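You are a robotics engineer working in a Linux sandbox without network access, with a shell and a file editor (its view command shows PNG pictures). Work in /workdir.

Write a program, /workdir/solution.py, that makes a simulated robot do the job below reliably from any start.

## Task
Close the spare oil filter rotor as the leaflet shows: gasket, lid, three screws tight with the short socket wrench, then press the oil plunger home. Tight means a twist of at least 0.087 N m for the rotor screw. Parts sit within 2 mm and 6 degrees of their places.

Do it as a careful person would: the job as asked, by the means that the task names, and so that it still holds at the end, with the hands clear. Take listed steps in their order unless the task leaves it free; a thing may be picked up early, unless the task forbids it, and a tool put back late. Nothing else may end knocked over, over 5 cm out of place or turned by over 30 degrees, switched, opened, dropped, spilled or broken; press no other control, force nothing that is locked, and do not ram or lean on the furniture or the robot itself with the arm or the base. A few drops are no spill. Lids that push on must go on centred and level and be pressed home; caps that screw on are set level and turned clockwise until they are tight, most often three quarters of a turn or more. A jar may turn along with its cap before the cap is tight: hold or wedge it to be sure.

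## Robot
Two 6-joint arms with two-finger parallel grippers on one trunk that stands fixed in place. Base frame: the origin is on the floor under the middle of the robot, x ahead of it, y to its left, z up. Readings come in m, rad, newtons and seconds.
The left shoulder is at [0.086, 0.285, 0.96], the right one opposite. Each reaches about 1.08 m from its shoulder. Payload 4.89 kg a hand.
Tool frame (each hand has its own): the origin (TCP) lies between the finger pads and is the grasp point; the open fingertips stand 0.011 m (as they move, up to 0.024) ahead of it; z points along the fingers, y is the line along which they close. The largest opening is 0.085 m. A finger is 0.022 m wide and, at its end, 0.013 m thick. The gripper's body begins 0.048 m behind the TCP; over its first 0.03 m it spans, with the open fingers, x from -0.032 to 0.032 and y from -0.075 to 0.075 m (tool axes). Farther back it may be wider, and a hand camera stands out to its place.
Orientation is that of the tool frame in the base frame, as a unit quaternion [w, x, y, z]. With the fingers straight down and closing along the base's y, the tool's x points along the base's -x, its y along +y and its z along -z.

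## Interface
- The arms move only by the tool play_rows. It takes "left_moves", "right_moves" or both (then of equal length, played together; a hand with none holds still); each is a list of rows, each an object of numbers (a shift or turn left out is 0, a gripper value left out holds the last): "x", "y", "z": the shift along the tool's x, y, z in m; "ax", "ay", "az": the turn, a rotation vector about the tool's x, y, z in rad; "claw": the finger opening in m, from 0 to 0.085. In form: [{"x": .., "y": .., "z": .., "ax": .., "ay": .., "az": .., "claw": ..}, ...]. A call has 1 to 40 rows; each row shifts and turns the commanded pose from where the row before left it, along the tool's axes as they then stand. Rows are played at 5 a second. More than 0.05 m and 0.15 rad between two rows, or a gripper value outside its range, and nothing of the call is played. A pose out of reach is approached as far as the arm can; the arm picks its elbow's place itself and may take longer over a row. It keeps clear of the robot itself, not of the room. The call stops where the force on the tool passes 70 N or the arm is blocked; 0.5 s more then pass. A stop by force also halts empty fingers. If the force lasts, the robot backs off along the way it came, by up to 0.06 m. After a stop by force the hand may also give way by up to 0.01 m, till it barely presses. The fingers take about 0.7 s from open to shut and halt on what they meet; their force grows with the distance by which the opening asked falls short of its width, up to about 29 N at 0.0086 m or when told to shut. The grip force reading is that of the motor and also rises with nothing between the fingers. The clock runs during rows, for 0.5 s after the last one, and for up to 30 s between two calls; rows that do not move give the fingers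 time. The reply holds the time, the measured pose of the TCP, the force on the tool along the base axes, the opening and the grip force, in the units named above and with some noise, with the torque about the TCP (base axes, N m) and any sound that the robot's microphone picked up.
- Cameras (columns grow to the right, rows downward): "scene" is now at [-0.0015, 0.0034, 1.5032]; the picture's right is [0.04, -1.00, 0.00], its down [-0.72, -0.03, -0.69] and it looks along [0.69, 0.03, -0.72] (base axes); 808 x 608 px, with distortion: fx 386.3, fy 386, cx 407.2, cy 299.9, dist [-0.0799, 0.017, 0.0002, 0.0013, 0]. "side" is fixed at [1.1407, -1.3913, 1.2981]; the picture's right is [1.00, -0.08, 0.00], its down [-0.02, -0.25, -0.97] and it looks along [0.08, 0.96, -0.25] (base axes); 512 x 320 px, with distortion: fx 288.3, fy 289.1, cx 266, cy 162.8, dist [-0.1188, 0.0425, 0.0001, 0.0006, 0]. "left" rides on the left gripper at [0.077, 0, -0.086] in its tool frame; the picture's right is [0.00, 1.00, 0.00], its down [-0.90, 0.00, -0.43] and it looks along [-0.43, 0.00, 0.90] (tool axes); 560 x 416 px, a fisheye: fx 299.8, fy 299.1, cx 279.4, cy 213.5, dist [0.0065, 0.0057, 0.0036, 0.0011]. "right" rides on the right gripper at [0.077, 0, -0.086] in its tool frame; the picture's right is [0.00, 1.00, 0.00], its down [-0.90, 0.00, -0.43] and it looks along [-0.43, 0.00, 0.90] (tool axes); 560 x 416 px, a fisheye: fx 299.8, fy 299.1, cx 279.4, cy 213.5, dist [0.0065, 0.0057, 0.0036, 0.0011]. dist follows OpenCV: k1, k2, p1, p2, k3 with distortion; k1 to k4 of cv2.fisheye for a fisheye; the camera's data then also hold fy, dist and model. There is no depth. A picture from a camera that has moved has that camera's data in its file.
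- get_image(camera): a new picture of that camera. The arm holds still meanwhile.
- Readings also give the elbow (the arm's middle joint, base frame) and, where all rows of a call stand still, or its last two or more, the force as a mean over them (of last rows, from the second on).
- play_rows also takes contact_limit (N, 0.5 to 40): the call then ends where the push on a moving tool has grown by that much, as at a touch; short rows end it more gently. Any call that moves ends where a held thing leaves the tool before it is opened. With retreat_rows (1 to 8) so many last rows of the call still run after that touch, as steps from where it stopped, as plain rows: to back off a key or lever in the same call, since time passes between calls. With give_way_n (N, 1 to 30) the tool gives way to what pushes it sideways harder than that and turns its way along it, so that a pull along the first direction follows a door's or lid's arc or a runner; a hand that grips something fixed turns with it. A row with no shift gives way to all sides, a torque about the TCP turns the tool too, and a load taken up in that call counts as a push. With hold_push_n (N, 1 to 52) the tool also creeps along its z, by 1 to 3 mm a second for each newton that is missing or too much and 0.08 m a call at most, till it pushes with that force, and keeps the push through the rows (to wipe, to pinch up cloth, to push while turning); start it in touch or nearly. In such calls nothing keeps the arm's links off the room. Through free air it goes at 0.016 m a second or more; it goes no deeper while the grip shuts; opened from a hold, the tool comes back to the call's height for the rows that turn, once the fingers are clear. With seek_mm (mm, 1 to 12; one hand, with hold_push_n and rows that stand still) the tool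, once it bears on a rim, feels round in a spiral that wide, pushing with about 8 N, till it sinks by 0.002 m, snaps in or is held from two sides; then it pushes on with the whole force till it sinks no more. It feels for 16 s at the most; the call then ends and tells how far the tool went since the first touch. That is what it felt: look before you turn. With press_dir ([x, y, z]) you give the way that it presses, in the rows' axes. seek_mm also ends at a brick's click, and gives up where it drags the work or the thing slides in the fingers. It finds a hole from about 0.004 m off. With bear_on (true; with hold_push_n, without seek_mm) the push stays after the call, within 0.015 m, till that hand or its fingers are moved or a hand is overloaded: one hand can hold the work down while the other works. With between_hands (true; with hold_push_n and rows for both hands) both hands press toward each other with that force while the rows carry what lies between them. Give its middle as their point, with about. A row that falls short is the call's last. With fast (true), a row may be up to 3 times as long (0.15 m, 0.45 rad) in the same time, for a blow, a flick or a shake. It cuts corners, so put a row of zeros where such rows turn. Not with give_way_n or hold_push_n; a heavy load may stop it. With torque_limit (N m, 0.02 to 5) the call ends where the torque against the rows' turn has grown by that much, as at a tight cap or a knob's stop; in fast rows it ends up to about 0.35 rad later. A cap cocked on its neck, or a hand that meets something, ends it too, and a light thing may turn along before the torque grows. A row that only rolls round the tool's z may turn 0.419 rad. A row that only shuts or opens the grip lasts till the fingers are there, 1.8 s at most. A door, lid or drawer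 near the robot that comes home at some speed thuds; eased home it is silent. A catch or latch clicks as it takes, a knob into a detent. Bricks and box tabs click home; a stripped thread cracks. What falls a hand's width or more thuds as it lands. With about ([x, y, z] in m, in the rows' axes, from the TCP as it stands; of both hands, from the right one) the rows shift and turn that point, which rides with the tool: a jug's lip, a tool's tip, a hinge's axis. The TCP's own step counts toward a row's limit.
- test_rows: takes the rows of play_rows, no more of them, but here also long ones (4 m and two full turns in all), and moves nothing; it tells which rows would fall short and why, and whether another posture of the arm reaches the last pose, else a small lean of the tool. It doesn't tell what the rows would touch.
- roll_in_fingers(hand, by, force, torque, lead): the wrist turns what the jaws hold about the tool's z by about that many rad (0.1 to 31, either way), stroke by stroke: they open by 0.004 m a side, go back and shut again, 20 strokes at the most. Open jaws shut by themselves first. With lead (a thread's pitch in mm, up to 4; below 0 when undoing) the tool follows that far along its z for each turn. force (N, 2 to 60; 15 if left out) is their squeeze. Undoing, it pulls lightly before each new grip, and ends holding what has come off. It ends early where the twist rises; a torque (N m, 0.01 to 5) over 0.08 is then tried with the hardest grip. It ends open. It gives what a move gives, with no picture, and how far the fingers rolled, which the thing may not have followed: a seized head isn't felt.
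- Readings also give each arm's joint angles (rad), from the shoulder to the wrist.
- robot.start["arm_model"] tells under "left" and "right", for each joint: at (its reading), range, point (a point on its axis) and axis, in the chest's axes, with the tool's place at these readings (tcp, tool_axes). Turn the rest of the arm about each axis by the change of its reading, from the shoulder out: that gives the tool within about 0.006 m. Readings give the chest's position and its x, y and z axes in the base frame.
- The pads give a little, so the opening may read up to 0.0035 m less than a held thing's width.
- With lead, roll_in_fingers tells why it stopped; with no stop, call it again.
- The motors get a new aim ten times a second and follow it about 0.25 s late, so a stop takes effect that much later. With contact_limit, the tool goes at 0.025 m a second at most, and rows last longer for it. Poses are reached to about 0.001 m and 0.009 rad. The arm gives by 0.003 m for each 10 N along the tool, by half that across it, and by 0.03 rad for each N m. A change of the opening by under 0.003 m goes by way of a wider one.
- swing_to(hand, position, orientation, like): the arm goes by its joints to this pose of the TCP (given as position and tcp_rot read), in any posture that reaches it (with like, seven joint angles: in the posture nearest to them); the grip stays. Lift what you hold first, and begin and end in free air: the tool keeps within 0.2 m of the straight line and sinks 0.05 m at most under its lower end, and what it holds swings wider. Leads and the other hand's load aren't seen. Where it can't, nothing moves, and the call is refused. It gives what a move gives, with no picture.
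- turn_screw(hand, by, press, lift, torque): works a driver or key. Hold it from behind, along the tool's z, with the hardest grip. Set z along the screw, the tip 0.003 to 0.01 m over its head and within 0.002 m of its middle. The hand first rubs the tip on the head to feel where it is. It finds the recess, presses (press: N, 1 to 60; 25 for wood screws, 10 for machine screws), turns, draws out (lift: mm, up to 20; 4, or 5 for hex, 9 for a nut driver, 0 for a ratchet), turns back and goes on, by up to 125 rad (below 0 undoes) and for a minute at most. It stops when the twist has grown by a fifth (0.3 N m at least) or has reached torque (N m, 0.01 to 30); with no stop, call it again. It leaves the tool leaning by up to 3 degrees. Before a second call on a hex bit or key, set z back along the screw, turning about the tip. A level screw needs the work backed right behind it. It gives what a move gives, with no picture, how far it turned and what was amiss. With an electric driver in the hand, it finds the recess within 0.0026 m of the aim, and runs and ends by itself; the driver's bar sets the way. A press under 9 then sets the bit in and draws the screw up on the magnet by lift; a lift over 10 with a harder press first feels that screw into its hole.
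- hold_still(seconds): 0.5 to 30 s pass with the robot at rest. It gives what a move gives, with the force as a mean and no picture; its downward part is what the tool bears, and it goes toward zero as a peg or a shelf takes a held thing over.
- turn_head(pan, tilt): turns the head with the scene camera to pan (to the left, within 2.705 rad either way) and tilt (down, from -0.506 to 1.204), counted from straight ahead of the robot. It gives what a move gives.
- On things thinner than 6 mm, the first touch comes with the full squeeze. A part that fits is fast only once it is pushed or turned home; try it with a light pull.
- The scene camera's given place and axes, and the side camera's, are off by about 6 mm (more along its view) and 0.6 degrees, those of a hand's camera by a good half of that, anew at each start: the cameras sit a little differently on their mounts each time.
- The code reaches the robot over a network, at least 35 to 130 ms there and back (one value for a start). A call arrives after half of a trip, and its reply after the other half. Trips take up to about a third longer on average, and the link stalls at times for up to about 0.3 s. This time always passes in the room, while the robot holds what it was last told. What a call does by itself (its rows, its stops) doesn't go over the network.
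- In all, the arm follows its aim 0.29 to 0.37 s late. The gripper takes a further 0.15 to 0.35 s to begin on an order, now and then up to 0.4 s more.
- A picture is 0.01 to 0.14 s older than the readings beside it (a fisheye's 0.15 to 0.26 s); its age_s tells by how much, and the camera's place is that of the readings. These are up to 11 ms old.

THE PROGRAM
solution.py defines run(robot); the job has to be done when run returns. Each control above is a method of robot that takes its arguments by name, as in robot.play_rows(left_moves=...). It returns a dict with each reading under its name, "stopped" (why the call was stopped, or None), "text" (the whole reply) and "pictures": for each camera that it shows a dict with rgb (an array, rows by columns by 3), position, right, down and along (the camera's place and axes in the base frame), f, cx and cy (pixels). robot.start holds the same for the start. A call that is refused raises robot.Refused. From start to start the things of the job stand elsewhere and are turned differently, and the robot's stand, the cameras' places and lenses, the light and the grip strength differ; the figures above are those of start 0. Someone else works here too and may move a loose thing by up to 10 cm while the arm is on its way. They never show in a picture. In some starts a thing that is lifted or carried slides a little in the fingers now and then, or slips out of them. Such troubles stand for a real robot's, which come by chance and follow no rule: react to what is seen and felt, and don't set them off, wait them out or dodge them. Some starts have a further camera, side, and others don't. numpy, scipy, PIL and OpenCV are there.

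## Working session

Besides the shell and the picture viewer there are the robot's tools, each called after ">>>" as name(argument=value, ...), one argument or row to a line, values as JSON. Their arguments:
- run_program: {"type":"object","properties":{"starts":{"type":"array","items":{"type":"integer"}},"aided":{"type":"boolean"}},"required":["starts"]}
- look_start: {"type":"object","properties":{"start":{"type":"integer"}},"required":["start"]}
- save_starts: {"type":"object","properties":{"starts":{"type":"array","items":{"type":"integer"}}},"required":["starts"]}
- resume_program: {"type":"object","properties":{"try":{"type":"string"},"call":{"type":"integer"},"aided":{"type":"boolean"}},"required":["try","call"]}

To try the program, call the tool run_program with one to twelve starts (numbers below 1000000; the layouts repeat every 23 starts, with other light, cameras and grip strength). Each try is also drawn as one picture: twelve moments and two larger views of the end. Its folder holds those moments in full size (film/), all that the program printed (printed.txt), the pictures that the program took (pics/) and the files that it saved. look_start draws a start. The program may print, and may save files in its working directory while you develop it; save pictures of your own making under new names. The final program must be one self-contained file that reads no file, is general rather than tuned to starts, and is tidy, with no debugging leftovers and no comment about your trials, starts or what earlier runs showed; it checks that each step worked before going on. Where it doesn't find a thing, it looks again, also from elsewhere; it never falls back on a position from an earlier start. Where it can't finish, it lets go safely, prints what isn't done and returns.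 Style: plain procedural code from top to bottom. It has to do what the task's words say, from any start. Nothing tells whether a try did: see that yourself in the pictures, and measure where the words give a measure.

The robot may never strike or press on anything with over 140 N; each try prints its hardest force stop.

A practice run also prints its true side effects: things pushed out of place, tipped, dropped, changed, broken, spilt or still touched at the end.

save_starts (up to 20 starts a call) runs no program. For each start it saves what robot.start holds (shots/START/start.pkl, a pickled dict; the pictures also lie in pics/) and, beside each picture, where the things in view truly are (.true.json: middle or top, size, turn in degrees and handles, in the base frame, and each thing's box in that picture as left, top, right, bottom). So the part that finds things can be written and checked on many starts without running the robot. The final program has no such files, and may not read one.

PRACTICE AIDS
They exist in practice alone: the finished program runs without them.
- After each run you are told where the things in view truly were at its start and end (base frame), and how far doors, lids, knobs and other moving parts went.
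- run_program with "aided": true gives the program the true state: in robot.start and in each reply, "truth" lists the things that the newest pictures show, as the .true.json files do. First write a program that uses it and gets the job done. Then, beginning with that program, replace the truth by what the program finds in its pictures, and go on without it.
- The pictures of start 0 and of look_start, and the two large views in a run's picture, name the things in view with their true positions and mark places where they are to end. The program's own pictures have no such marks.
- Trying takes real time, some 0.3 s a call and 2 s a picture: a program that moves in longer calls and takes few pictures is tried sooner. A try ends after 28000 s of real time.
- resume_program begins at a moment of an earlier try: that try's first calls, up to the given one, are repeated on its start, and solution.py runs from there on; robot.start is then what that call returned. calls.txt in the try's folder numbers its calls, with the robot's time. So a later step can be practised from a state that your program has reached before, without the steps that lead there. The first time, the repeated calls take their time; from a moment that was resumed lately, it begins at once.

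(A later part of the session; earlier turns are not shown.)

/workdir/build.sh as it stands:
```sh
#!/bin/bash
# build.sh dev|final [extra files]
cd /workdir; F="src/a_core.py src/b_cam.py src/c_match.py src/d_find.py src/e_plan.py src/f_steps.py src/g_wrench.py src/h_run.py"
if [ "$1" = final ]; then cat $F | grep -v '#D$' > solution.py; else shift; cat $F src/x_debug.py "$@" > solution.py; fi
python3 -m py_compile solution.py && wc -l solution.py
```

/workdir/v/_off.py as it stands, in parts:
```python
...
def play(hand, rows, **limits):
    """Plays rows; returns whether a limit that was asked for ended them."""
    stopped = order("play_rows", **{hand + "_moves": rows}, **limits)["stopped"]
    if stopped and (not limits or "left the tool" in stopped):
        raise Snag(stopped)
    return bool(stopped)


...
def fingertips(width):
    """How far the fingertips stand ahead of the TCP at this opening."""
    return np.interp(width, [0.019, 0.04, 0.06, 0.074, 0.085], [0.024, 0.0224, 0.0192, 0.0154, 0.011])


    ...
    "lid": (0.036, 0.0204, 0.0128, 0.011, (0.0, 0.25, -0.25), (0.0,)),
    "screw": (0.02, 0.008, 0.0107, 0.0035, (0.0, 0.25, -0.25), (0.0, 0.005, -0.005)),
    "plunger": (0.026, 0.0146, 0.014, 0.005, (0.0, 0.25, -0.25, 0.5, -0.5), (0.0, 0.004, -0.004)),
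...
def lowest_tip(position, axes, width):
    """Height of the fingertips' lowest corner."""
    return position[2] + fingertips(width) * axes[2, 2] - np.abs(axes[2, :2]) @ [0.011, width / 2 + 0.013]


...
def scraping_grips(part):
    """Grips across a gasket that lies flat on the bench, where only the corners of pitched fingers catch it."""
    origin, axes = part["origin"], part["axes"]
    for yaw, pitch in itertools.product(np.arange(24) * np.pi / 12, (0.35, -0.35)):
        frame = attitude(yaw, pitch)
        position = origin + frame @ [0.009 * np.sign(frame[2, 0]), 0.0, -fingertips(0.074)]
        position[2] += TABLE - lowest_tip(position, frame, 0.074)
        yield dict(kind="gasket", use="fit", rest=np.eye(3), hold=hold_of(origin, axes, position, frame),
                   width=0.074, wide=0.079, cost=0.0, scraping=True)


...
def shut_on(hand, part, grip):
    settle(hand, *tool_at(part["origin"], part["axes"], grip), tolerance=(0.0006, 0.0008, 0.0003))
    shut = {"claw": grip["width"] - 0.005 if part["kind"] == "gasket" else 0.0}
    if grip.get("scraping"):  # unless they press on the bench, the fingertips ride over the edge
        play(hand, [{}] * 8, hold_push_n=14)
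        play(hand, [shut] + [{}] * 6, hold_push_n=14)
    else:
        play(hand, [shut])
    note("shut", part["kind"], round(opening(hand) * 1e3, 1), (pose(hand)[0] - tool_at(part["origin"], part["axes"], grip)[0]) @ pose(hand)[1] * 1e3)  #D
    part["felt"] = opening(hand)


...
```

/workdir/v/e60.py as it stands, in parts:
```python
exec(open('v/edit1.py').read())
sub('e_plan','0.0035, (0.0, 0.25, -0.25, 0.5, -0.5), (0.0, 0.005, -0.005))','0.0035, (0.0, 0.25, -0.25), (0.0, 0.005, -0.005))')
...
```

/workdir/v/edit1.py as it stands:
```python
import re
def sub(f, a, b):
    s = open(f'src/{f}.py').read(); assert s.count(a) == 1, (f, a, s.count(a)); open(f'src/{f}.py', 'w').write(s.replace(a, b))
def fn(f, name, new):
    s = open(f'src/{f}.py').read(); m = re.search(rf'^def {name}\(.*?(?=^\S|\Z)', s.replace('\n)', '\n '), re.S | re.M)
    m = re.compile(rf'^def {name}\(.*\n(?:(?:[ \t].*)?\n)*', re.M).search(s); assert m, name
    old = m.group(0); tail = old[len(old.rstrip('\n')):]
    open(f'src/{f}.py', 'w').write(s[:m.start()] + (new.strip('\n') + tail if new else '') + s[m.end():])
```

```bash
cd /workdir; cat src/g_wrench.py src/h_run.py src/x_debug.py src/x_e6.py src/x_e8.py t63.py
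```

```text
# ---------------------------------------------------------------- the wrench

STROKE = np.radians(300)  # five flats of the screw's head
TIGHT = 0.15  # N m; well above the 0.087 asked for, as the reading is noisy


def twist(hand):
    """The torque with which the screw resists a clockwise turn."""
    return float(state["now"][hand + "_wrist_torque"] @ pose_in(hand)[1][:, 2])


def steady_twist(hand):
    readings = []
    for _ in range(4):
        order("hold_still", seconds=0.5)
        readings.append(twist(hand))
    return np.mean(readings)


def crank(hand, angle, **limits):
    """Turns the held wrench clockwise about its own axis while pressing it on the screw."""
    (origin, axes), grip = pose_in(hand), state["held"][hand]
    turns = np.linspace(0.0, -angle, int(abs(angle) / 0.145) + 2)
    rows = rows_through([tool_at(origin, axes @ turn(UP * each), grip) for each in turns])
    return play(hand, rows + [{}], hold_push_n=6, **limits)


def stance(hand, top):
    """The wrench's axes at the start of a stroke; it leans only if the arm would not reach."""
    grip = state["held"][hand]
    upright = turn(UP * (arm_heading(hand, top) + STROKE / 2 - bearing(-grip["hold"][1][:, 0])))
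    inward = unit(at_height(state["arms"][hand]["point"][0] - top, 0.0))
    for lean in np.arange(0.0, 0.16, 0.008):
        axes = turn(lean * np.cross(UP, inward)) @ upright
        if all(reachable(hand, *tool_at(top + 0.009 * UP, axes @ turn(-UP * STROKE * share), grip))
               for share in (0.0, 0.5, 1.0)):
            return axes
    raise Snag("a screw is out of the wrench's reach")


def wind_back(hand, axes):
    """Lifts the socket off the screw and rolls the wrist back to the start of a stroke."""
    position, frame = pose(hand)
    angle = split(hand, position, axes @ state["held"][hand]["hold"][1])[0] - split(hand, position, frame)[0]
    count = int(abs(angle) / 0.41) + 1
    play(hand, [{"z": -0.006}] * 2 + [{}] + [{"az": float(-angle / count)}] * count)


def draw_tight(hand):
    """Turns on in small steps, as far as the wrist allows; returns whether the screw is tight."""
    tight = False
    for _ in range(10):
        if tight or split(hand, *pose(hand))[0] - arm_heading(hand, pose(hand)[0]) < -2.75:
            break
        crank(hand, 0.14)
        first = twist(hand)  #D
        tight = twist(hand) > TIGHT - 0.02 and steady_twist(hand) > TIGHT
        note("torque", round(first, 2), round(twist(hand), 2), state["now"][hand + "_joint angles"][6], tight, quiet=True)  #D
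    for _ in range(4):
        crank(hand, -0.07)
        if twist(hand) < 0.06:
            break
    return tight


def run_down(hand, screw):
    """Turns one screw stroke by stroke; returns whether it got tight."""
    top = screw["origin"] + 0.0157 * UP
    axes = stance(hand, top)
    travel(hand, *drawn_in(hand, *tool_at(top + 0.02 * UP, axes, state["held"][hand])))
    tight = False
    for _ in range(10):
        aim(hand, top + 0.008 * axes[:, 2], axes)
        play(hand, [{}] * 5, hold_push_n=6)
        height = pose_in(hand)[0][2] - top[2]
        if not -0.011 < height < 0.003:
            note("wrench height", (pose_in(hand)[0] - top) * 1e3)  #D
            break
        tight = crank(hand, STROKE, torque_limit=0.15) and draw_tight(hand)
        note("stroke", round(height * 1e3, 1), (pose_in(hand)[0] - top) * 1e3, np.array(state["now"][hand + "_wrist_torque"]), tight, quiet=True)  #D
        if tight:
            break
        wind_back(hand, axes)
    back_off(hand, 0.015)
    return tight


def tighten_screws():
    if state["again"] and any(grip["use"] == "fit" for grip in state["held"].values()):
        put_wrench_back()  # for a fresh, straight grip
    hand = pick_up("wrench", [])
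    inspect(hand)
    for screw in fitted("screw"):
        for _ in range(5):
            screw["tight"] = screw.get("tight") or run_down(hand, screw)
            if screw["tight"]:
                break
            inspect(hand)
        else:
            raise Snag("a screw did not get tight")


def in_block(wrench):
    origin, axes = state["block"]
    askew = wrap(bearing(wrench["axes"][:, 0]) - bearing(axes[:, 0]), np.pi)
    return not fallen(wrench) and np.linalg.norm(wrench["origin"] - origin) < 0.012 and abs(askew) < 0.35


def put_wrench_back():
    if not state["held"] and in_block(loose("wrench")[0]):
        return
    hand = pick_up("wrench", [])
    origin, axes = state["block"]
    views = views_around(origin)
    mouth, _, fit = match(views, LOOKS["block"], [(at_height(origin, BLOCK_TOP), axes)], 0.008, 0.0003)
    note("mouth", (mouth - origin) * 1e3, fit)  #D
    seats = seats_at(at_height(mouth if fit > 0.3 else origin, BLOCK_FLOOR), axes, 2)
    seat = insert(hand, [seats[:1], seats[1:]])
    wrench = release(hand, seat)
    note("hub", match(wrench["views"], LOOKS["wrench hub"], [seat], 0.008, 0.0003)[2])  #D
    if match(wrench["views"], LOOKS["wrench hub"], [seat], 0.008, 0.0003)[2] < 0.28:
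        raise Snag("the wrench was not seen standing in its block")
    state["parts"].append(wrench)


# ---------------------------------------------------------------- the job

STEPS = (
    (study_bench, "finding the rotor and its parts"),
    (fit_gasket, "laying the gasket"),
    (fit_lid, "fitting the lid"),
    (fit_screws, "setting the screws in"),
    (tighten_screws, "tightening the screws"),
    (put_wrench_back, "putting the wrench back"),
    (fit_plunger, "pressing the plunger home"),
)
MOST_MISSES = 24  # after so many grips that found nothing, a part counts as lost


def recover():
    """Takes stock after a snag: a part that has left the fingers will be looked for again."""
    order("hold_still", seconds=1.0)
    for hand in HANDS:
        if hand in state["held"] and not holding(hand):
            let_go(hand)
        if hand not in state["held"]:
            play(hand, [{"claw": min(opening(hand) + 0.006, 0.085)}])
        withdraw(hand)


def attempt(step, count):
    """Runs a step, and again after each snag; returns whether it worked."""
    for index in range(count):
        try:
            state["again"] = index > 0
            if state["again"]:
                recover()
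            dump(step.__name__)  #D
            step()
            note("done", step.__name__)  #D
            return True
        except (Snag, state["robot"].Refused, ValueError, LookupError, cv2.error) as snag:
            print("Snag:", snag)
            note("SNAG", step.__name__, str(snag)[:90], "" if isinstance(snag, Snag) else "CRASH " + traceback.format_exc())  #D
            if len(state["misses"]) > MOST_MISSES:
                break
    return False


def clear_away():
    """Sets down on the bench whatever is still held, and takes both hands away."""
    for hand in list(state["held"]):
        set_aside(hand)
    for hand in HANDS:
        withdraw(hand)
    move_both({hand: parked(hand) for hand in HANDS})


def run(robot):
    state.update(robot=robot, now=dict(robot.start), arms=robot.start["arm_model"], held={}, misses=[],
                 surveys=0, mount={hand: np.zeros(6) for hand in HANDS})
    state["last seen"] = {}
    for index, (step, _) in enumerate(STEPS):
        if not attempt(step, 16):
            print("Not done:", ", ".join(words for _, words in STEPS[index:]))
            break
    else:
        print("The rotor is closed.")
    attempt(clear_away, 3)


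# ---------------------------------------------------------------- development aids
import pickle, time, traceback
np.set_printoptions(precision=4, suppress=True, linewidth=250)
DBG = dict(calls=0, n=0, t0=time.time(), truth=[], pics=[])
NAMES = {'gasket': 'rotor gasket', 'lid': 'rotor lid', 'screw': 'rotor screw', 'plunger': 'oil plunger', 'wrench': 'short socket wrench'}
def fmt(x):
    if isinstance(x, np.ndarray): return str(np.round(x, 4 if np.abs(x).max(initial=0) < 1.2 and x.shape == (3,) and x[2] > 0.7 and x[0] > 0.5 else 2).tolist()).replace(' ', '')
    return str(round(float(x), 4)) if isinstance(x, (float, np.floating)) else str(x)
def note(*a, quiet=False):
    line = f"[c{DBG['calls']} p{DBG['n']}] " + ' '.join(map(fmt, a))
    open('log.txt', 'a').write(f"{state['now'].get('clock', 0):.0f}s/{time.time() - DBG['t0']:.0f} " + line + '\n')
    if not quiet and VERBOSE: _print(line)
VERBOSE = False
_print = print
def print(*a):
    if a[0] != 'Snag:': _print(*a)
class Quit(Exception): pass
LIMIT = 1600
_order = order
def order(control, **arguments):
    DBG['calls'] += 1
    if state['now'].get('clock', 0) > LIMIT: raise Quit('time')
    reply = _order(control, **arguments)
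    if reply.get('stopped'): note('stopped', reply['stopped'][:110], quiet=True)
    if 'sound' in reply['text'] or 'heard' in reply['text']: note('sound', [l for l in reply['text'].split('\n') if 'sound' in l or 'heard' in l], quiet=True)
    if control == 'get_image':
        h = arguments['camera']; pic = dict(reply['pictures'][h]); pic['png'] = cv2.imencode('.png', pic.pop('rgb'))[1]
        DBG['truth'] = reply.get('truth') or []; DBG['n'] += 1
        held = {k: dict(kind=v['kind'], hold=v['hold']) for k, v in state['held'].items()}
        with open('pics.pkl', 'ab') as f:
            pickle.dump(dict(pic=pic, hand=h, pose=pose(h), opening=opening(h), truth=DBG['truth'], poses={k: pose(k) for k in HANDS}, held=held, call=DBG['calls']), f)
    return reply
def snapshot(hand, tag):
    order('get_image', camera=hand); note('snapshot', tag, quiet=True)
    if hand in state['held']: check(dict(kind=state['held'][hand]['kind'], origin=pose_in(hand)[0], axes=pose_in(hand)[1]), 'held')
def check(part, tag):
    T = [t for t in DBG['truth'] if t['name'] == NAMES[part['kind']]]
    if not T: return note('check', part['kind'], tag, 'no truth', quiet=True)
    c = middle(part); t = min(T, key=lambda t: np.linalg.norm(c - t['centre']))
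    note('check', part['kind'], tag, 'truth-est', (t['centre'] - c) * 1e3, 'tilt', t['tilt'], 'yaw', t['yaw'], round(np.degrees(bearing(part['axes'][:, 0])), 1), np.array(t['centre']), quiet=True)
_look = look
def look(hand):
    view = _look(hand); view['index'] = DBG['n'] - 1 + DBG.get('base', 0); return view
def dump(tag):
    import zlib
    keep = {k: v for k, v in state.items() if k not in ('robot', 'now', 'parts')}
    keep['parts'] = [dict(p, views=[v['index'] for v in p.get('views', [])[:2]]) for p in state.get('parts', [])]
    keep['chest'] = state['now']['chest position']
    open(f"state_{DBG['calls']:04d}_{tag}.z", 'wb').write(zlib.compress(pickle.dumps(keep)))
    if tag == 'fit_gasket': note('rotor', state['rotor'][0], np.degrees(bearing(state['rotor'][1][:, 0])), [(p['kind'][0], round(p['fit'], 2)) for p in state['parts']])
_search = search
def search(kind, near=None):
    try: part = _search(kind, near)
    except Snag:
        note('truth', [(np.array(t['centre']), t['tilt'], t['yaw']) for t in DBG['truth'] if t['name'] == NAMES[kind]]); raise Quit('lost ' + kind)
    check(part, 'found'); return part
_run = run
def run(robot):
    try: _run(robot)
    except Quit as q: note('QUIT', str(q)); print('QUIT', q)
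    except Exception: note('CRASH', traceback.format_exc()); print(traceback.format_exc()[-400:])
    note('end'); print(sum('SNAG' in l for l in open('log.txt')), 'snags')


import sys
LIMIT = 1700
BUDGET = dict(gasket=2, lid=2, screw=2, plunger=1, wrench=1)
_move_both = move_both
def move_both(goals, claw=None):
    callers = [f.name for f in traceback.extract_stack()]
    for hand, goal in goals.items():
        grip = state['held'].get(hand)
        if not grip or grip['use'] != 'fit' or not BUDGET[grip['kind']] or 'travel' not in callers or 'set_aside' in callers: continue
        count = row_count(hand, pose(hand), goal)
        if np.linalg.norm(goal[0] - pose(hand)[0]) < 0.015 or RNG.random() > (0.6 if len(goals) == 2 else 0.25): continue
        BUDGET[grip['kind']] -= 1
        rows = rows_through(poses_between(hand, pose(hand), goal, count)) + [{}, {}, {}]
        k = int(RNG.integers(0, count)); rows = rows[:k + 3]; rows[k]['claw'] = min(grip['width'] + 0.011, 0.085)
        try: play(hand, rows)
        except Snag: pass
        play(hand, [{}] * 3); play(hand, [{'claw': 0.0}])
        note('INJECT', grip['kind'], 'at', pose(hand)[0], 'row', k, 'of', count, 'opening', opening(hand))
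        if not holding(hand): raise Snag('injected slip')
    _move_both(goals, claw)
_grips_for = grips_for
def grips_for(part):
    if part['kind'] == 'gasket':
        yield from (g for g in _grips_for(part) if not (MODE['band'] and 'gasket' in state['last seen'] and not misses_at(part)) or g['width'] < 0.03 or part['origin'][2] > 0.7515)
        return
    steep = MODE['steep'] and part['kind'] == 'screw' and fallen(part) and 'stray' not in part and 'set_aside' not in [f.name for f in traceback.extract_stack()]
    for grip in _grips_for(part):
        if not steep or grip['use'] == 'set aside' and tool_at(part['origin'], part['axes'], grip)[1][2, 2] > -0.85: yield grip
_grasp = grasp
def grasp(hand, part, grip):
    if part['kind'] == 'wrench' and MODE['handle']:
        MODE['handle'] = False; BUDGET['wrench'] = 0
        odd = dict(grip, hold=(grip['hold'][0] + [0.033 * RNG.choice([-1, 1]), 0, 0.052], turn([RNG.uniform(-0.3, 0.3), 0, 0]) @ grip['hold'][1]))
        p, R = tool_at(part['origin'], part['axes'], odd); p = part['origin'] + part['axes'] @ [odd['hold'][0][0], 0, 0.121] - 0.012 * R[:, 2]
        odd['hold'] = hold_of(part['origin'], part['axes'], p, R)
        move(hand, p - 0.05 * R[:, 2], R); ok = _grasp(hand, part, odd); note('INJECT handle', ok)
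        if ok:
            move(hand, pose(hand)[0] + 0.07 * UP, pose(hand)[1]); state['held'][hand] = dict(grip)
        return ok
    ok = _grasp(hand, part, grip)
    if ok and part['kind'] == 'gasket' and MODE['flat'] and grip['use'] == 'fit':
        MODE['flat'] = False; note('INJECT flat'); state['held'][hand]['use'] = 'set aside'
    if ok and grip['use'] == 'set aside': MODE['steep'] = False
    return ok
def tighten_screws():
    inspect(pick_up('wrench', []))
STEPS = tuple((tighten_screws, w) if s.__name__ == 'tighten_screws' else (s, w) for s, w in STEPS)
_run2 = run
def run(robot):
    global RNG, MODE
    state['now'] = {}
    RNG = np.random.default_rng(int(robot.start['pictures']['scene']['rgb'].sum()) % 100000)
    MODE = dict(handle=RNG.random() < 0.4, steep=False, band=RNG.random() < 0.35, flat=RNG.random() < 0.3)
    BUDGET.update(gasket=1 if MODE['flat'] else 2, lid=1, screw=int(RNG.integers(1, 3)), plunger=int(RNG.random() < 0.4), wrench=int(RNG.random() < 0.3)); note('MODE', str(MODE), str(BUDGET))
    _run2(robot)


def experiment(robot):
    restore(robot, '043_start208', 64); state['held'] = {}; state['surveys'] = 0
    c = np.array([0.7875, 0.2705, 0.74]); hand = 'left'
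    hover(hand, c, attitude(0.0), 0.085)
    def truth():
        return [(t['centre'][2], t['tilt']) for t in DBG['truth'] if t['name'] == 'rotor gasket']
    V = [(0.35, 3, 0.009, 0.0715), (0.35, 3, 0.011, 0.0715), (0.35, 3, 0.010, 0.0725), (0.55, 3, 0.011, 0.0715)]
    for rep, (yaw, sign) in enumerate(((-0.27, 1), (0.08, -1), (-0.5, 1), (0.3, -1), (0.0, 1))):
      for pitch, push, corner, claw in V:
        name = str((pitch, push, corner, claw))
        move(hand, at_height(c, 0.80), attitude(yaw), claw=0.085)
        c, _, fit = fit_disc([look(hand)], 'gasket', c, 0.02)
        if fit < 0.25: c = search('gasket', c)['origin']; state['parts'].pop(); travel(hand, at_height(c, 0.80), attitude(yaw), claw=0.085)
        R = attitude(yaw, pitch * sign)
        p = c + R @ [corner * np.sign(R[2, 0]), 0.0, -fingertips(0.074)]; p[2] += TABLE - lowest_tip(p, R, 0.074)
        move(hand, p + 0.012 * UP, R, claw=0.079); settle(hand, p, R)
        play(hand, [{}] * 6, hold_push_n=push)
        try: play(hand, [{'claw': claw}] + [{}] * 5, hold_push_n=push)
        except Snag as s: pass
        w2, g2 = opening(hand), state['now'][hand + '_grasp_force']
        here, R = pose(hand); lost = ''
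        try:
            lost = 'lost on lift'; move(hand, here - 0.06 * R[:, 2], R); lost = 'lost on way'; move(hand, here + [-0.02, -0.09, 0.09], R); move(hand, here + 0.02 * UP, R); lost = ''
        except Snag as s: pass
        look(hand); note('TRY', name, sign, round(w2 * 1e3, 1), g2, round(opening(hand) * 1e3, 1), lost, str(truth()))
        try: move(hand, here + 0.002 * UP, R)
        except Snag as s: pass
        order('play_rows', **{hand + '_moves': [{'claw': 0.082}]})
import warnings; warnings.simplefilter('ignore')
from t59 import *
for run in ['042_start%d'%s for s in range(100,112)]+['043_start%d'%s for s in range(200,212)]:
    setup(g,int(run.split('start')[1])); f=sorted(glob.glob(f'runs/{run}/state_*fit_screws.z')) or sorted(glob.glob(f'runs/{run}/state_*fit_gasket.z'))
    state.update(pickle.loads(zlib.decompress(open(f[0],'rb').read()))); state['misses']=[]; out=[]
    if run.endswith('209'): state['parts'].append(dict(kind='screw',origin=np.array([0.764,-0.13,0.74]),axes=np.eye(3)))
    for p in state['parts']:
        if p['kind'] in SMALL:
            seats=[seats_on_rotor(h,FACE,24) for h in holes_of(*state['rotor'])] if p['kind']=='screw' else [seats_on_rotor(state['rotor'][0],FACE+0.01,24)]
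            m,h,q=plan_grip(p,seats); t=tool_at(p['origin'],p['axes'],q); room=clearance(obstacles(middle(p),p),*t,q)
            if m<0.006: out.append((p['kind'],np.round(p['origin'][:2],3).tolist(),h,q['use'],round(float(np.arccos(-t[1][2,2]-1e-9)),2),round(room*1e3,1)))
    print(run,int(run.split('start')[1])%23,out,flush=True)
```

```bash
cd /workdir; cat > v/e61.py <<'EOF'
exec(open('v/edit1.py').read())
sub('e_plan', '"screw": (0.02, 0.008, 0.0107, 0.0035, (0.0, 0.25, -0.25), (0.0, 0.005, -0.005)),',
 '"screw": (0.02, 0.008, 0.0107, 0.0014, (0.0, 0.25, -0.25, 0.5, -0.5), (0.0, 0.005, -0.005)),')
sub('e_plan', '(0.35, -0.35)):', '(0.55, -0.55)):')
sub('e_plan', '[0.009 * np.sign(frame[2, 0]), 0.0, -fingertips(0.074)]', '[0.011 * np.sign(frame[2, 0]), 0.0, -fingertips(0.075)]')
sub('e_plan', 'lowest_tip(position, frame, 0.074)', 'lowest_tip(position, frame, 0.075)')
sub('e_plan', 'width=0.074, wide=0.079, cost=0.0, scraping=True', 'width=0.075, wide=0.079, cost=0.0, scraping=True')
sub('f_steps', '''    shut = {"claw": grip["width"] - 0.005 if part["kind"] == "gasket" else 0.0}
    if grip.get("scraping"):  # unless they press on the bench, the fingertips ride over the edge
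        play(hand, [{}] * 8, hold_push_n=14)
        play(hand, [shut] + [{}] * 6, hold_push_n=14)
    else:
        play(hand, [shut])
''', '''    if grip.get("scraping"):  # unless they press on the bench, the fingertips ride over the edge
        play(hand, [{}] * 6, hold_push_n=3)
        play(hand, [{"claw": grip["width"] - 0.0035}] + [{}] * 5, hold_push_n=3)
    else:
        play(hand, [{"claw": grip["width"] - 0.005 if part["kind"] == "gasket" else 0.0}])
''')
EOF
python3 v/e61.py; ./build.sh dev; timeout 500 python3 t63.py
```

```text
1977 solution.py
042_start100 8 []
042_start101 9 [('screw', [0.708, 0.011], 'left', 'fit', 0.0, 2.8)]
042_start102 10 [('screw', [0.701, -0.069], 'right', 'fit', 0.0, 8.7)]
042_start103 11 []
042_start104 12 []
042_start105 13 [('plunger', [0.809, -0.074], 'left', 'fit', 0.5, 15.7)]
042_start106 14 []
042_start107 15 []
042_start108 16 [('plunger', [0.848, 0.178], 'left', 'fit', 0.25, 10.2)]
042_start109 17 [('screw', [0.747, -0.171], 'right', 'fit', 0.25, 11.2)]
042_start110 18 []
042_start111 19 []
043_start200 16 [('plunger', [0.848, 0.179], 'left', 'fit', 0.25, 10.2)]
043_start201 17 []
043_start202 18 [('screw', [0.691, -0.172], 'right', 'fit', 0.25, 7.2)]
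043_start203 19 [('screw', [0.663, -0.002], 'right', 'fit', 0.0, 7.6)]
043_start204 20 [('screw', [0.806, -0.152], 'right', 'fit', 0.5, 5.5)]
043_start205 21 [('plunger', [0.817, -0.089], 'right', 'fit', 0.5, 14.5), ('screw', [0.823, -0.255], 'right', 'fit', 0.5, 10.3)]
043_start206 22 []
043_start207 0 []
043_start208 1 []
043_start209 2 [('screw', [0.764, -0.13], 'left', 'fit', 0.5, 4.8)]
043_start210 3 [('screw', [0.865, -0.196], 'right', 'fit', 0.5, 15.1)]
043_start211 4 []
```

```bash
cd /workdir; cat src/d_find.py
```

```text
# ---------------------------------------------------------------- the bench from above

CELL = 0.002
BENCH = lattice(np.arange(0.55, 1.06, CELL), np.arange(-0.62, 0.56, CELL), [0.0])[:, :, 0]

# What gives a thing away from afar: its height, its tint, and the bands in and around it.
HINTS = {
    "rotor": (0.748, lambda light, red, blue: red < -0.15, (0.04, 0.054), (0.08, 0.09)),
    "gasket": (0.75, lambda light, red, blue: red < -0.15, (0.023, 0.035), (0.04, 0.046)),
    "lid": (0.748, lambda light, red, blue: blue < -0.3 - red, (0.0, 0.034), (0.04, 0.046)),
    "screw": (0.749, lambda light, red, blue: 2 * red - light, (0.0, 0.005), (0.006, 0.01)),
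    "plunger": (0.761, lambda light, red, blue: light + blue, (0.002, 0.007), (0.008, 0.012)),
    "plunger outline": (0.752, lambda light, red, blue: light + red + blue, (0.0, 0.007), (0.011, 0.015)),
    "wrench": (0.785, lambda light, red, blue: red > 0.2, (0.0, 0.02), (0.05, 0.06)),
}


def from_above(views, z):
    """The tints that each view shows at this height over each cell of the bench."""
    return tints(np.array([colours(view, BENCH + UP * z) for view in views]))


def band_mean(images, valid, band):
    """The mean of each picture over a ring round each cell, and how much of that ring was seen."""
    reach = np.arange(-int(band[1] / CELL), int(band[1] / CELL) + 1) * CELL
    radius = np.linalg.norm(lattice(reach, reach), axis=-1)
    ring = np.float32((radius >= band[0]) & (radius <= band[1]))[None]
    total, cover = (signal.fftconvolve(np.float32(np.where(valid, part, 0.0)), ring / ring.sum(), "same", (1, 2))
                    for part in (images, 1.0))
    return total / np.maximum(cover, 0.3), cover


def candidates(kind, views, allowed, count):
    """The places in the allowed cells that look most like this kind of thing."""
    z, tint, inner, outer = HINTS[kind]
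    light, red, blue = from_above(views, z)
    (inside, cover), (around, cover_around) = (
        band_mean(tint(light, red, blue), np.isfinite(light), band) for band in (inner, outer))
    seen = (cover > 0.6) & (cover_around > 0.3)
    score, votes = (seen * np.tanh(2 * (inside - around))).sum(0), seen.sum(0) + 0.5
    score = np.where(allowed, score / votes, 0.0)
    peaks = (score == ndimage.maximum_filter(score, 7)) & (score > 0.05)
    return BENCH[peaks][np.argsort(-score[peaks])[:count]]


def leaflet_heights(views):
    """Heights of the standing leaflets, from the long bright edge at their foot."""
    light, red, _ = from_above(views, TABLE + 0.002)
    behind, before = np.roll(light, -2, 1), np.roll(light, 2, 1)
    rising = (behind - before > 0.15) & (behind > 0.12) & (np.abs(np.roll(red, -2, 1)) < 0.16)
    edge = rising.sum(0) >= np.clip(np.isfinite(light).sum(0) / 2, 1, 2)
    feet = np.zeros_like(edge)
    for slant in range(-10, 11):
        line = cv2.line(np.zeros((21, 71), np.float32), (0, 10 - slant), (70, 10 + slant), 1 / 71)
        feet |= cv2.filter2D(np.float32(edge), -1, line, borderType=cv2.BORDER_CONSTANT) > 0.6
    feet &= BENCH[..., 0] > 0.75
    depth = np.cumsum(np.maximum.accumulate(ndimage.maximum_filter(feet, (1, 21)), 0), 0) * CELL
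    return TABLE + np.minimum(2.1 * ndimage.grey_closing(depth, (1, 45)), 0.28)


def fixture_heights(views):
    """Heights of the wooden, dark and blue things, carved from their outlines in all views."""
    heights, standing = np.full(BENCH.shape[:2], TABLE), True
    for z in np.arange(TABLE + 0.003, 0.87, 0.006):
        light, red, blue = from_above(views, z)
        solid = (red - blue > 0.3) | (blue > 0.15) | (light < -0.9) | (light > 0.3) & (blue < -0.1)
        seen = np.isfinite(light).sum(0)
        standing = standing & ndimage.binary_closing(solid.sum(0) > 0.75 * seen, np.ones((3, 3)))
        heights[standing] = z + 0.003
    return ndimage.grey_opening(heights, 4)


def rectangle_round(cells):
    """The cells of the smallest rectangle round these cells, and its corners."""
    corners = cv2.boxPoints(cv2.minAreaRect(np.argwhere(cells)[:, ::-1].astype(np.float32)))
    return cv2.fillConvexPoly(np.zeros(cells.shape), np.rint(corners).astype(np.int32), 1.0), corners


def rotor_heights(views):
    """Heights of the rotor, of the green plate under it and of that plate's bolts."""
    light, red, _ = from_above(views, 0.748)
    distance = gap(BENCH, state["rotor"][0])
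    green = ((red < -0.15).sum(0) > 0.5 * np.isfinite(light).sum(0)) & (distance < 0.082)
    plate, corners = rectangle_round(green | (distance < 0.05))
    for corner in corners.mean(0) + 0.8 * (corners - corners.mean(0)):
        cv2.circle(plate, np.rint(corner).astype(int), 3, 1.5, -1)
    return np.where(distance < 0.0395, FACE + 0.0015, TABLE + 0.008 * plate)


def stand_heights(views, gasket):
    """Heights of the pale wooden frame that the gasket lies on."""
    light, red, blue = from_above(views, gasket["origin"][2])
    distance = gap(BENCH, gasket["origin"])
    pale = ((light > 0.15) & (red > 0.0) & (blue < -0.1)).sum(0) > 0.6 * np.isfinite(light).sum(0)
    outline = rectangle_round(pale & (distance < 0.058) | (distance < 0.02))[0]
    return TABLE + (gasket["origin"][2] - TABLE) * (outline - ndimage.grey_erosion(outline, 11))


def height_under(points):
    cells = np.rint((points - BENCH[0, 0])[..., :2] / CELL).astype(int)
    cells = np.clip(cells, 0, np.array(BENCH.shape[:2]) - 1)
    return state["heights"][cells[..., 0], cells[..., 1]]


def free_spot(hands):
    """The place with the most bare bench round it, in easy reach of these hands and away from the edges."""
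    offset = BENCH - state["rotor"][0]
    bare = (state["heights"] == TABLE) & (np.abs(offset[..., :2] - [0.02, -0.05]) < [0.11, 0.29]).all(-1)
    for part in state["parts"]:
        bare &= gap(BENCH, middle(part)) > (0.012 if part["kind"] in SMALL else 0.045)
    room = ndimage.distance_transform_edt(bare) * CELL
    for hand in hands:
        room *= gap(BENCH, state["arms"][hand]["point"][0]) < 0.83
    return at_height(BENCH.reshape(-1, 3)[room.argmax()], TABLE)


def in_sight(eye, point):
    ray = point + np.linspace(0.006, 0.15, 40)[:, None] * unit(eye - point)
    return (ray[:, 2] > height_under(ray) - 0.004).all()


def best_views(views, point, count):
    """The nearest views that show this point."""
    useful = [view for view in views if in_sight(camera(view)[0], point)
              and np.isfinite(colours(view, point + 0.006 * heading(THIRDS)[None])).mean() > 0.5]
    return sorted(useful, key=lambda view: np.linalg.norm(camera(view)[0] - point))[:count]


# ---------------------------------------------------------------- the loose parts

# The true solids, and the tilts in degrees at which each kind may come to rest.
SOLIDS = {
    "gasket": [rod(0.037, 0.0, 0.0015)],
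    "lid": [rod(0.0197, 0.0, 0.005), rod(0.0367, 0.005, 0.008), rod(0.018, 0.008, 0.011),
            rod(0.0102, 0.011, 0.0235)],
    "screw": [rod(0.0025, 0.0, 0.0085), rod(0.0052, 0.0085, 0.0102), rod(0.0042, 0.0102, 0.0157)],
    "plunger": PLUNGER,
    "wrench": WRENCH,
}
TILTS = {"gasket": (0,), "lid": (0, 180), "screw": (0, 71, 100), "plunger": (0, 30, 90), "wrench": (0, 90)}
# How to look for each kind: the spins of an upright one, the span and the grain of the shifts,
# the least fit that counts, and by how much a tilted one has to fit better.
SEARCHES = {
    "gasket": (np.arange(30) * 0.07, 0.012, 0.0006, 0.25, 0.0),
    "lid": (np.arange(30) * 0.07, 0.012, 0.0006, 0.25, 0.0),
    "screw": ((0.0,), 0.005, 0.0004, 0.3, 0.04),
    "plunger": ((0.0,), 0.008, 0.0004, 0.28, 0.03),
    "wrench": (np.arange(24) * np.pi / 24, 0.08, 0.0016, 0.17, 0.2),
}
LEAST_FIT = {kind: row[3] for kind, row in SEARCHES.items()}
# Where each kind shows its colour (a radius and a height), and the least and the most of its three tints.
COLOURS = {
    "gasket": (0.032, 0.001, (-9, -9, -9), (9, -0.1, 9)),
    "lid": (0.032, 0.007, (-9, -0.1, -9), (9, 9, -0.1)),
    "screw": (0.0015, 0.012, (-1.5, 0.022, -0.1), (0.45, 0.2, 0.1)),
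    "plunger": (0.0015, 0.016, (-0.5, -0.12, -0.1), (9, 0.15, 0.3)),
    "wrench": (0.0015, 0.121, (-0.7, -0.12, -0.12), (9, 0.15, 0.3)),
}


def rims(kind):
    return np.vstack([rim for rim, _ in SOLIDS[kind]])


def length(kind):
    return rims(kind)[:, 2].max()


def resting(kind, place, level, axes):
    """The pose of a part that rests on this level with its middle over this place."""
    return at_height(place - axes[:, 2] * length(kind) / 2, level - (rims(kind) @ axes[2]).min()), axes


def tipped(tilt, direction):
    return turn(UP * direction) @ turn([np.radians(tilt), 0.0, 0.0])


def middle(part):
    return part["origin"] + part["axes"][:, 2] * length(part["kind"]) / 2


def surface(part):
    """Points all over a part."""
    points = []
    for rim, _ in SOLIDS[part["kind"]]:
        low, high = rim[:48:2], rim[48::2]
        shares = np.linspace(0, 1, int(np.linalg.norm(high[0] - low[0]) / 0.004) + 2)
        points += [low + share * (high - low) for share in shares]
        points += [high + share * (high.mean(0) - high) for share in (0.15, 0.3, 0.45, 0.7)]
    return part["origin"] + np.vstack(points) @ part["axes"].T


def fallen(part):
    return part["axes"][2, 2] < 0.5


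def fitted(kind):
    return [part for part in state["parts"] if part["kind"] == kind and part.get("fitted")]


def misses_at(part):
    """The closing directions of the grips that failed where this part is."""
    return [closing for place, closing in state["misses"] if gap(place, middle(part)) < 0.008]


def promise(part):
    """How likely a find is to be real."""
    return part["fit"] + believable(part) - 0.06 * len(misses_at(part))


def beyond_doubt(part):
    return promise(part) > 1 + 1.45 * LEAST_FIT[part["kind"]]


def levels_at(kind, place, tilt):
    """The heights on which a part may rest at this place."""
    if kind == "wrench":
        if "block" in state and gap(place, state["block"][0]) > 0.05:
            return (TABLE,)
        return (TABLE,) if tilt else (BLOCK_FLOOR, BLOCK_TOP)
    if gap(place, state["rotor"][0]) < 0.037:
        return (FACE if kind == "gasket" else FACE - 0.002,)
    if kind == "gasket":
        return TABLE, TABLE + 0.012
    ground = height_under(place + 0.005 * heading(np.arange(8) * np.pi / 4)).max()
    return (TABLE, 0.748) if ground > 0.745 else (TABLE,)


def refined(views, layers, origin, axes, may_lean):
    """The pose of a large part made exact; it is taken to lean only where that fits clearly better."""
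    level = leaning = origin, axes, 0.0
    for size in (1.0, 0.3):
        spin = [(0.0, 0.03 * size * UP)]
        lean = [(0.003 * size, 0.0 * UP)] + [(0.0, 0.07 * size * way) for way in np.eye(3)[:2]]
        level = polish(views, layers, *level[:2], spin, 0.0005)
        if may_lean:
            leaning = polish(views, layers, *leaning[:2], spin + lean, 0.0005)
    note("lean?", round(level[2], 3), round(leaning[2], 3), round(leaning[1][2, 2], 4), quiet=True)  #D
    return max(level, (*leaning[:2], leaning[2] / 1.06), key=lambda option: option[2])


def locate(kind, views, place, tilts):
    """The part of this kind near this place, in the pose that fits the views best."""
    spins, span, grain, least, handicap = SEARCHES[kind]
    parts, remote = [], 2 * max(gap(place, state["rotor"][0]) - 0.35, 0.0)  # other work lies farther out
    for tilt in tilts:
        ways = np.linspace(0, 2 * np.pi, max(16, 2 * len(spins)), endpoint=False) if tilt % 180 else spins
        for level in levels_at(kind, place, tilt):
            poses = [resting(kind, place, level, tipped(tilt, way)) for way in ways]
            layers = look_of(dict(kind=kind, axes=poses[0][1]))
            origin, axes, fit = match(views, layers, poses, span, grain)
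            if kind not in SMALL and fit > 0.5 * least:
                origin, axes, fit = refined(views, layers, origin, axes, kind in DISCS or tilt)
            fit -= remote + handicap * (tilt > 0)
            parts.append(dict(kind=kind, origin=origin, axes=axes, fit=fit, views=views))
    return max(parts, key=lambda part: part["fit"])


def look_of(part):
    return LOOKS["stray screw" if "stray" in part else part["kind"] + " outline" * bool(fallen(part))]


def mean_tints(views, centre, radius, axes=np.eye(3)):
    """The usual tints of a ring in these views; zero if none of them shows it."""
    ring = centre + radius * heading(np.arange(12) * np.pi / 6) @ axes.T
    seen = np.vstack([colours(view, ring[None]) for view in views])
    return np.zeros(3) if np.isnan(seen).all() else np.nanmedian(tints(seen), (1, 2))


def believable(part):
    """Whether a part fits its pictures well and has the right colours in and around it."""
    kind, origin, axes = part["kind"], part["origin"], part["axes"]
    radius, z, least, most = COLOURS[kind]
    inside = mean_tints(part["views"], origin + z * axes[:, 2], radius, axes if kind in DISCS else np.eye(3))
    part["inside"] = inside  #D
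    plain_screw = kind == "screw" and part["fit"] > 0.5
    if part["fit"] < LEAST_FIT[kind] or not (plain_screw or (least < inside).all() and (inside < most).all()):
        return False
    if kind not in SMALL or "stray" in part:
        return True
    light, red, blue = mean_tints(part["views"], middle(part), 0.011)
    ground, distance = height_under(middle(part)), gap(middle(part), state["rotor"][0])
    if kind == "screw" and ground > TABLE and 0.036 < distance < 0.08:
        return distance < 0.052 or inside[0] < -0.45  # the bolts in the plate's corners are paler than a screw
    return light > -0.8 and red - blue < 0.35 and (ground < TABLE + 0.01 or origin[2] > TABLE + 0.02)


def strays(views):
    """What may be screws that have fallen over on the fitted lid."""
    for angle in np.arange(12) * np.pi / 6:
        place = at_height(state["rotor"][0], LID_TOP) + 0.026 * heading(angle)
        close = best_views(views, place + 0.008 * UP, 4)
        if len(close) >= 2:
            poses = [resting("screw", place, LID_TOP, tipped(71 * (k > 0), k * np.pi / 6)) for k in range(13)]
            origin, axes, fit = match(close, LOOKS["stray screw"], poses, 0.007, 0.0004)
            yield dict(kind="screw", origin=origin, axes=axes, fit=fit - 0.15, views=close, stray=True)


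def gaskets_on_edge(views):
    """What may be a gasket that leans steeply against the rotor."""
    for angle in np.arange(12) * np.pi / 6:
        place = state["rotor"][0] + 0.048 * heading(angle)
        close = best_views(views, place, 4)
        if len(close) >= 2:
            poses = [resting("gasket", place, 0.746, tipped(tilt, angle + aside))
                     for tilt in (48, 60, 72) for aside in np.pi / 2 + np.array([-0.17, 0.0, 0.17])]
            origin, axes, fit = match(close, LOOKS["gasket outline"], poses, 0.012, 0.0008)
            note("on edge", origin, axes[:, 2], fit, quiet=True)  #D
            if fit > 0.7 * LEAST_FIT["gasket"]:
                origin, axes, fit = refined(close, LOOKS["gasket outline"], origin, axes, True)
                yield dict(kind="gasket", origin=origin, axes=axes, fit=fit - 0.1, views=close)


def likely_parts(kind, views, tilts, near=None):
    """What may be parts of a kind that are not known yet, the clearest first."""
    rotor, parts = state["rotor"][0], []
    allowed = (gap(BENCH, rotor) > 0.042) & (gap(BENCH, rotor) < 0.48)
    if near is not None:
        allowed &= gap(BENCH, near) < 0.14
    for part in state["parts"]:
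        allowed &= gap(BENCH, middle(part)) > (0.039 if part["kind"] in DISCS else 0.009)
    if kind in SMALL:
        parts += strays(views) if kind == "screw" and fitted("lid") else []
        allowed &= state["heights"] < TABLE + 0.01
        places = list(candidates(kind, views, allowed, 30))
        if kind == "plunger" and 90 in tilts:
            places += list(candidates("plunger outline", views, allowed, 12))
        views = [without_wood(view) for view in views]
    elif kind in DISCS:
        places = list(candidates(kind, views, allowed, 3))
        if kind in state["last seen"]:
            places += list(rotor + 0.014 * heading(np.arange(4) * np.pi / 2))
            parts += gaskets_on_edge(views) if kind == "gasket" else []
    else:
        places = [near] if near is not None else BENCH[50:160:55, 110:520:55].reshape(-1, 3)
    for place in places:
        close = best_views(views, at_height(place, max(height_under(place), 0.755)), 4)
        if len(close) >= 2:
            parts.append(locate(kind, close, place, tilts))
            note("candidate", kind, parts[-1]["origin"], parts[-1]["axes"][2, 2], parts[-1]["fit"], believable(parts[-1]), quiet=True)  #D
    distinct = []
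    for part in sorted(parts, key=promise, reverse=True):
        others = distinct + [other for other in state["parts"] if other["kind"] not in DISCS]
        if all(gap(middle(part), middle(other)) > 0.008 for other in others):
            distinct.append(part)
    return distinct


def find(kind, views, count, tilts=(0,), near=None):
    return [part for part in likely_parts(kind, views, tilts, near)[:count] if believable(part)]


SURVEY_OFFSETS = (0.0, 0.0, 0.0), (-0.01, 0.03, 0.0), (-0.03, -0.04, 0.0)


def survey():
    """Pictures of the whole bench from both hands; each new survey looks from other places than the last."""
    views, offset = [], SURVEY_OFFSETS[state["surveys"] % len(SURVEY_OFFSETS)]
    state["surveys"] += 1
    for hand in HANDS:
        withdraw(hand)
    for x, left_y, right_y, yaw in ((0.7, 0.1, -0.36, 0.0), (0.7, 0.32, -0.13, 0.0),
                                    (0.83, 0.3, -0.1, 1.57), (0.83, 0.1, -0.3, 1.57)):
        move_both({hand: (np.array([x, y, CLEAR]) + offset, attitude(SIDE[hand] * yaw))
                   for hand, y in zip(HANDS, (left_y, right_y))}, claw=0.0)
        views += [look(hand) for hand in HANDS]
    return views


def views_around(place):
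    """Pictures of a place from three sides, taken from above everything."""
    hand, views = nearest_hand(place), []
    for yaw in (1.4, 0.0, -1.4):
        axes = attitude(arm_heading(hand, place) + yaw)
        travel(hand, *drawn_in(hand, at_height(place - 0.035 * axes[:, 0], CLEAR), axes), claw=0.0)
        views.append(look(hand))
    return views


def views_of_rotor(hand, place):
    """Close pictures of the rotor from five sides."""
    views, outward = [], bearing(place - state["arms"][hand]["point"][0])
    travel(hand, *drawn_in(hand, at_height(place + [-0.04, 0.04 * SIDE[hand], 0.0], CLEAR), DOWN), claw=0.0)
    for yaw, pitch, roll, ahead in ((0.0, 0.5, 0.0, (0.03, 0.0, 0.1)), (1.2, 0.0, 0.0, (0.035, 0.0, 0.05)),
                                    (0.0, 0.0, 0.35, (0.04, 0.0, 0.06)), (-1.2, 0.0, 0.0, (0.035, 0.0, 0.05)),
                                    (0.0, -0.15, 0.0, (0.05, 0.02, 0.08))):
        axes = attitude(yaw + outward / 2, pitch, roll * SIDE[hand])
        move(hand, *drawn_in(hand, place - axes @ ahead, axes))
        views.append(look(hand))
    return views


def find_near(kind, place):
    """Looks at a place from close by; a part that shows off to one side gets a second look."""
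    found = find(kind, views_around(place), 1, TILTS[kind], place)
    if found and gap(middle(found[0]), place) > 0.05:
        place = middle(found[0])
        return find(kind, views_around(place), 1, TILTS[kind], place) or found
    return found


def places_to_look(kind, near):
    """First a likely place, then the best guesses from a new survey, then all round the rotor's drum."""
    if near is not None:
        yield near
    yield from map(middle, likely_parts(kind, survey(), TILTS[kind])[:3])
    if kind in SMALL:
        yield from state["rotor"][0] + 0.1 * heading(np.arange(5) * 2 * np.pi / 5 + np.pi)


def search(kind, near=None):
    """Looks for a part that is not known till it has a clear find, or else takes the best one."""
    found = []
    for place in places_to_look(kind, near):
        found = sorted(found + find_near(kind, place), key=promise, reverse=True)
        if found and beyond_doubt(found[0]):
            break
    if not found:
        raise Snag(f"no {kind} was found")
    note("search", kind, found[0]["origin"], found[0]["axes"][:, 2], found[0]["fit"], "stray" in found[0])  #D
    state["parts"].append(found[0])
    return found[0]


def wrench_in_block(views):
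    for place in candidates("wrench", views, True, 3):
        for wrench in find("wrench", views_around(place), 1, near=place):
            return wrench
    raise Snag("the wrench was not found")


def study_bench():
    """Finds the rotor, the fixtures and the loose parts."""
    views = survey()
    places = candidates("rotor", views, BENCH[..., 0] < 0.86, 1)
    if not len(places):
        raise Snag("the rotor was not found")
    place = at_height(places[0], FACE)
    close = [view for hand in HANDS for view in views_of_rotor(hand, place)]
    state["heights"] = np.full(BENCH.shape[:2], TABLE)
    state["rotor"] = calibrate(close, best_views(views, place, 4), place)
    state["parts"] = []
    for kind in DISCS:
        state["parts"] += find(kind, views + close, 1)
    state["parts"].append(wrench_in_block(views))
    state["block"] = state["parts"][-1]["origin"], state["parts"][-1]["axes"]
    fixtures = fixture_heights(views + close[::5])
    fixtures[gap(BENCH, state["rotor"][0]) < 0.06] = TABLE
    for part in state["parts"]:
        if part["kind"] == "lid":
            fixtures[gap(BENCH, part["origin"]) < 0.044] = TABLE
        if part["kind"] == "gasket":
            near = gap(BENCH, part["origin"]) < 0.058
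            fixtures[near] = stand_heights(views, part)[near]
    state["heights"] = np.maximum.reduce([leaflet_heights(views), fixtures, rotor_heights(views)])
    state["parts"] += find("plunger", views + close, 1, (0, 30))
    state["parts"] += find("screw", views + close, 3)
```

```bash
cd /workdir; sed -i 's/flat=RNG.random() < 0.3)/flat=RNG.random() < 0.45)/' src/x_e6.py; ./build.sh dev src/x_e6.py
```

```text
2034 solution.py
```

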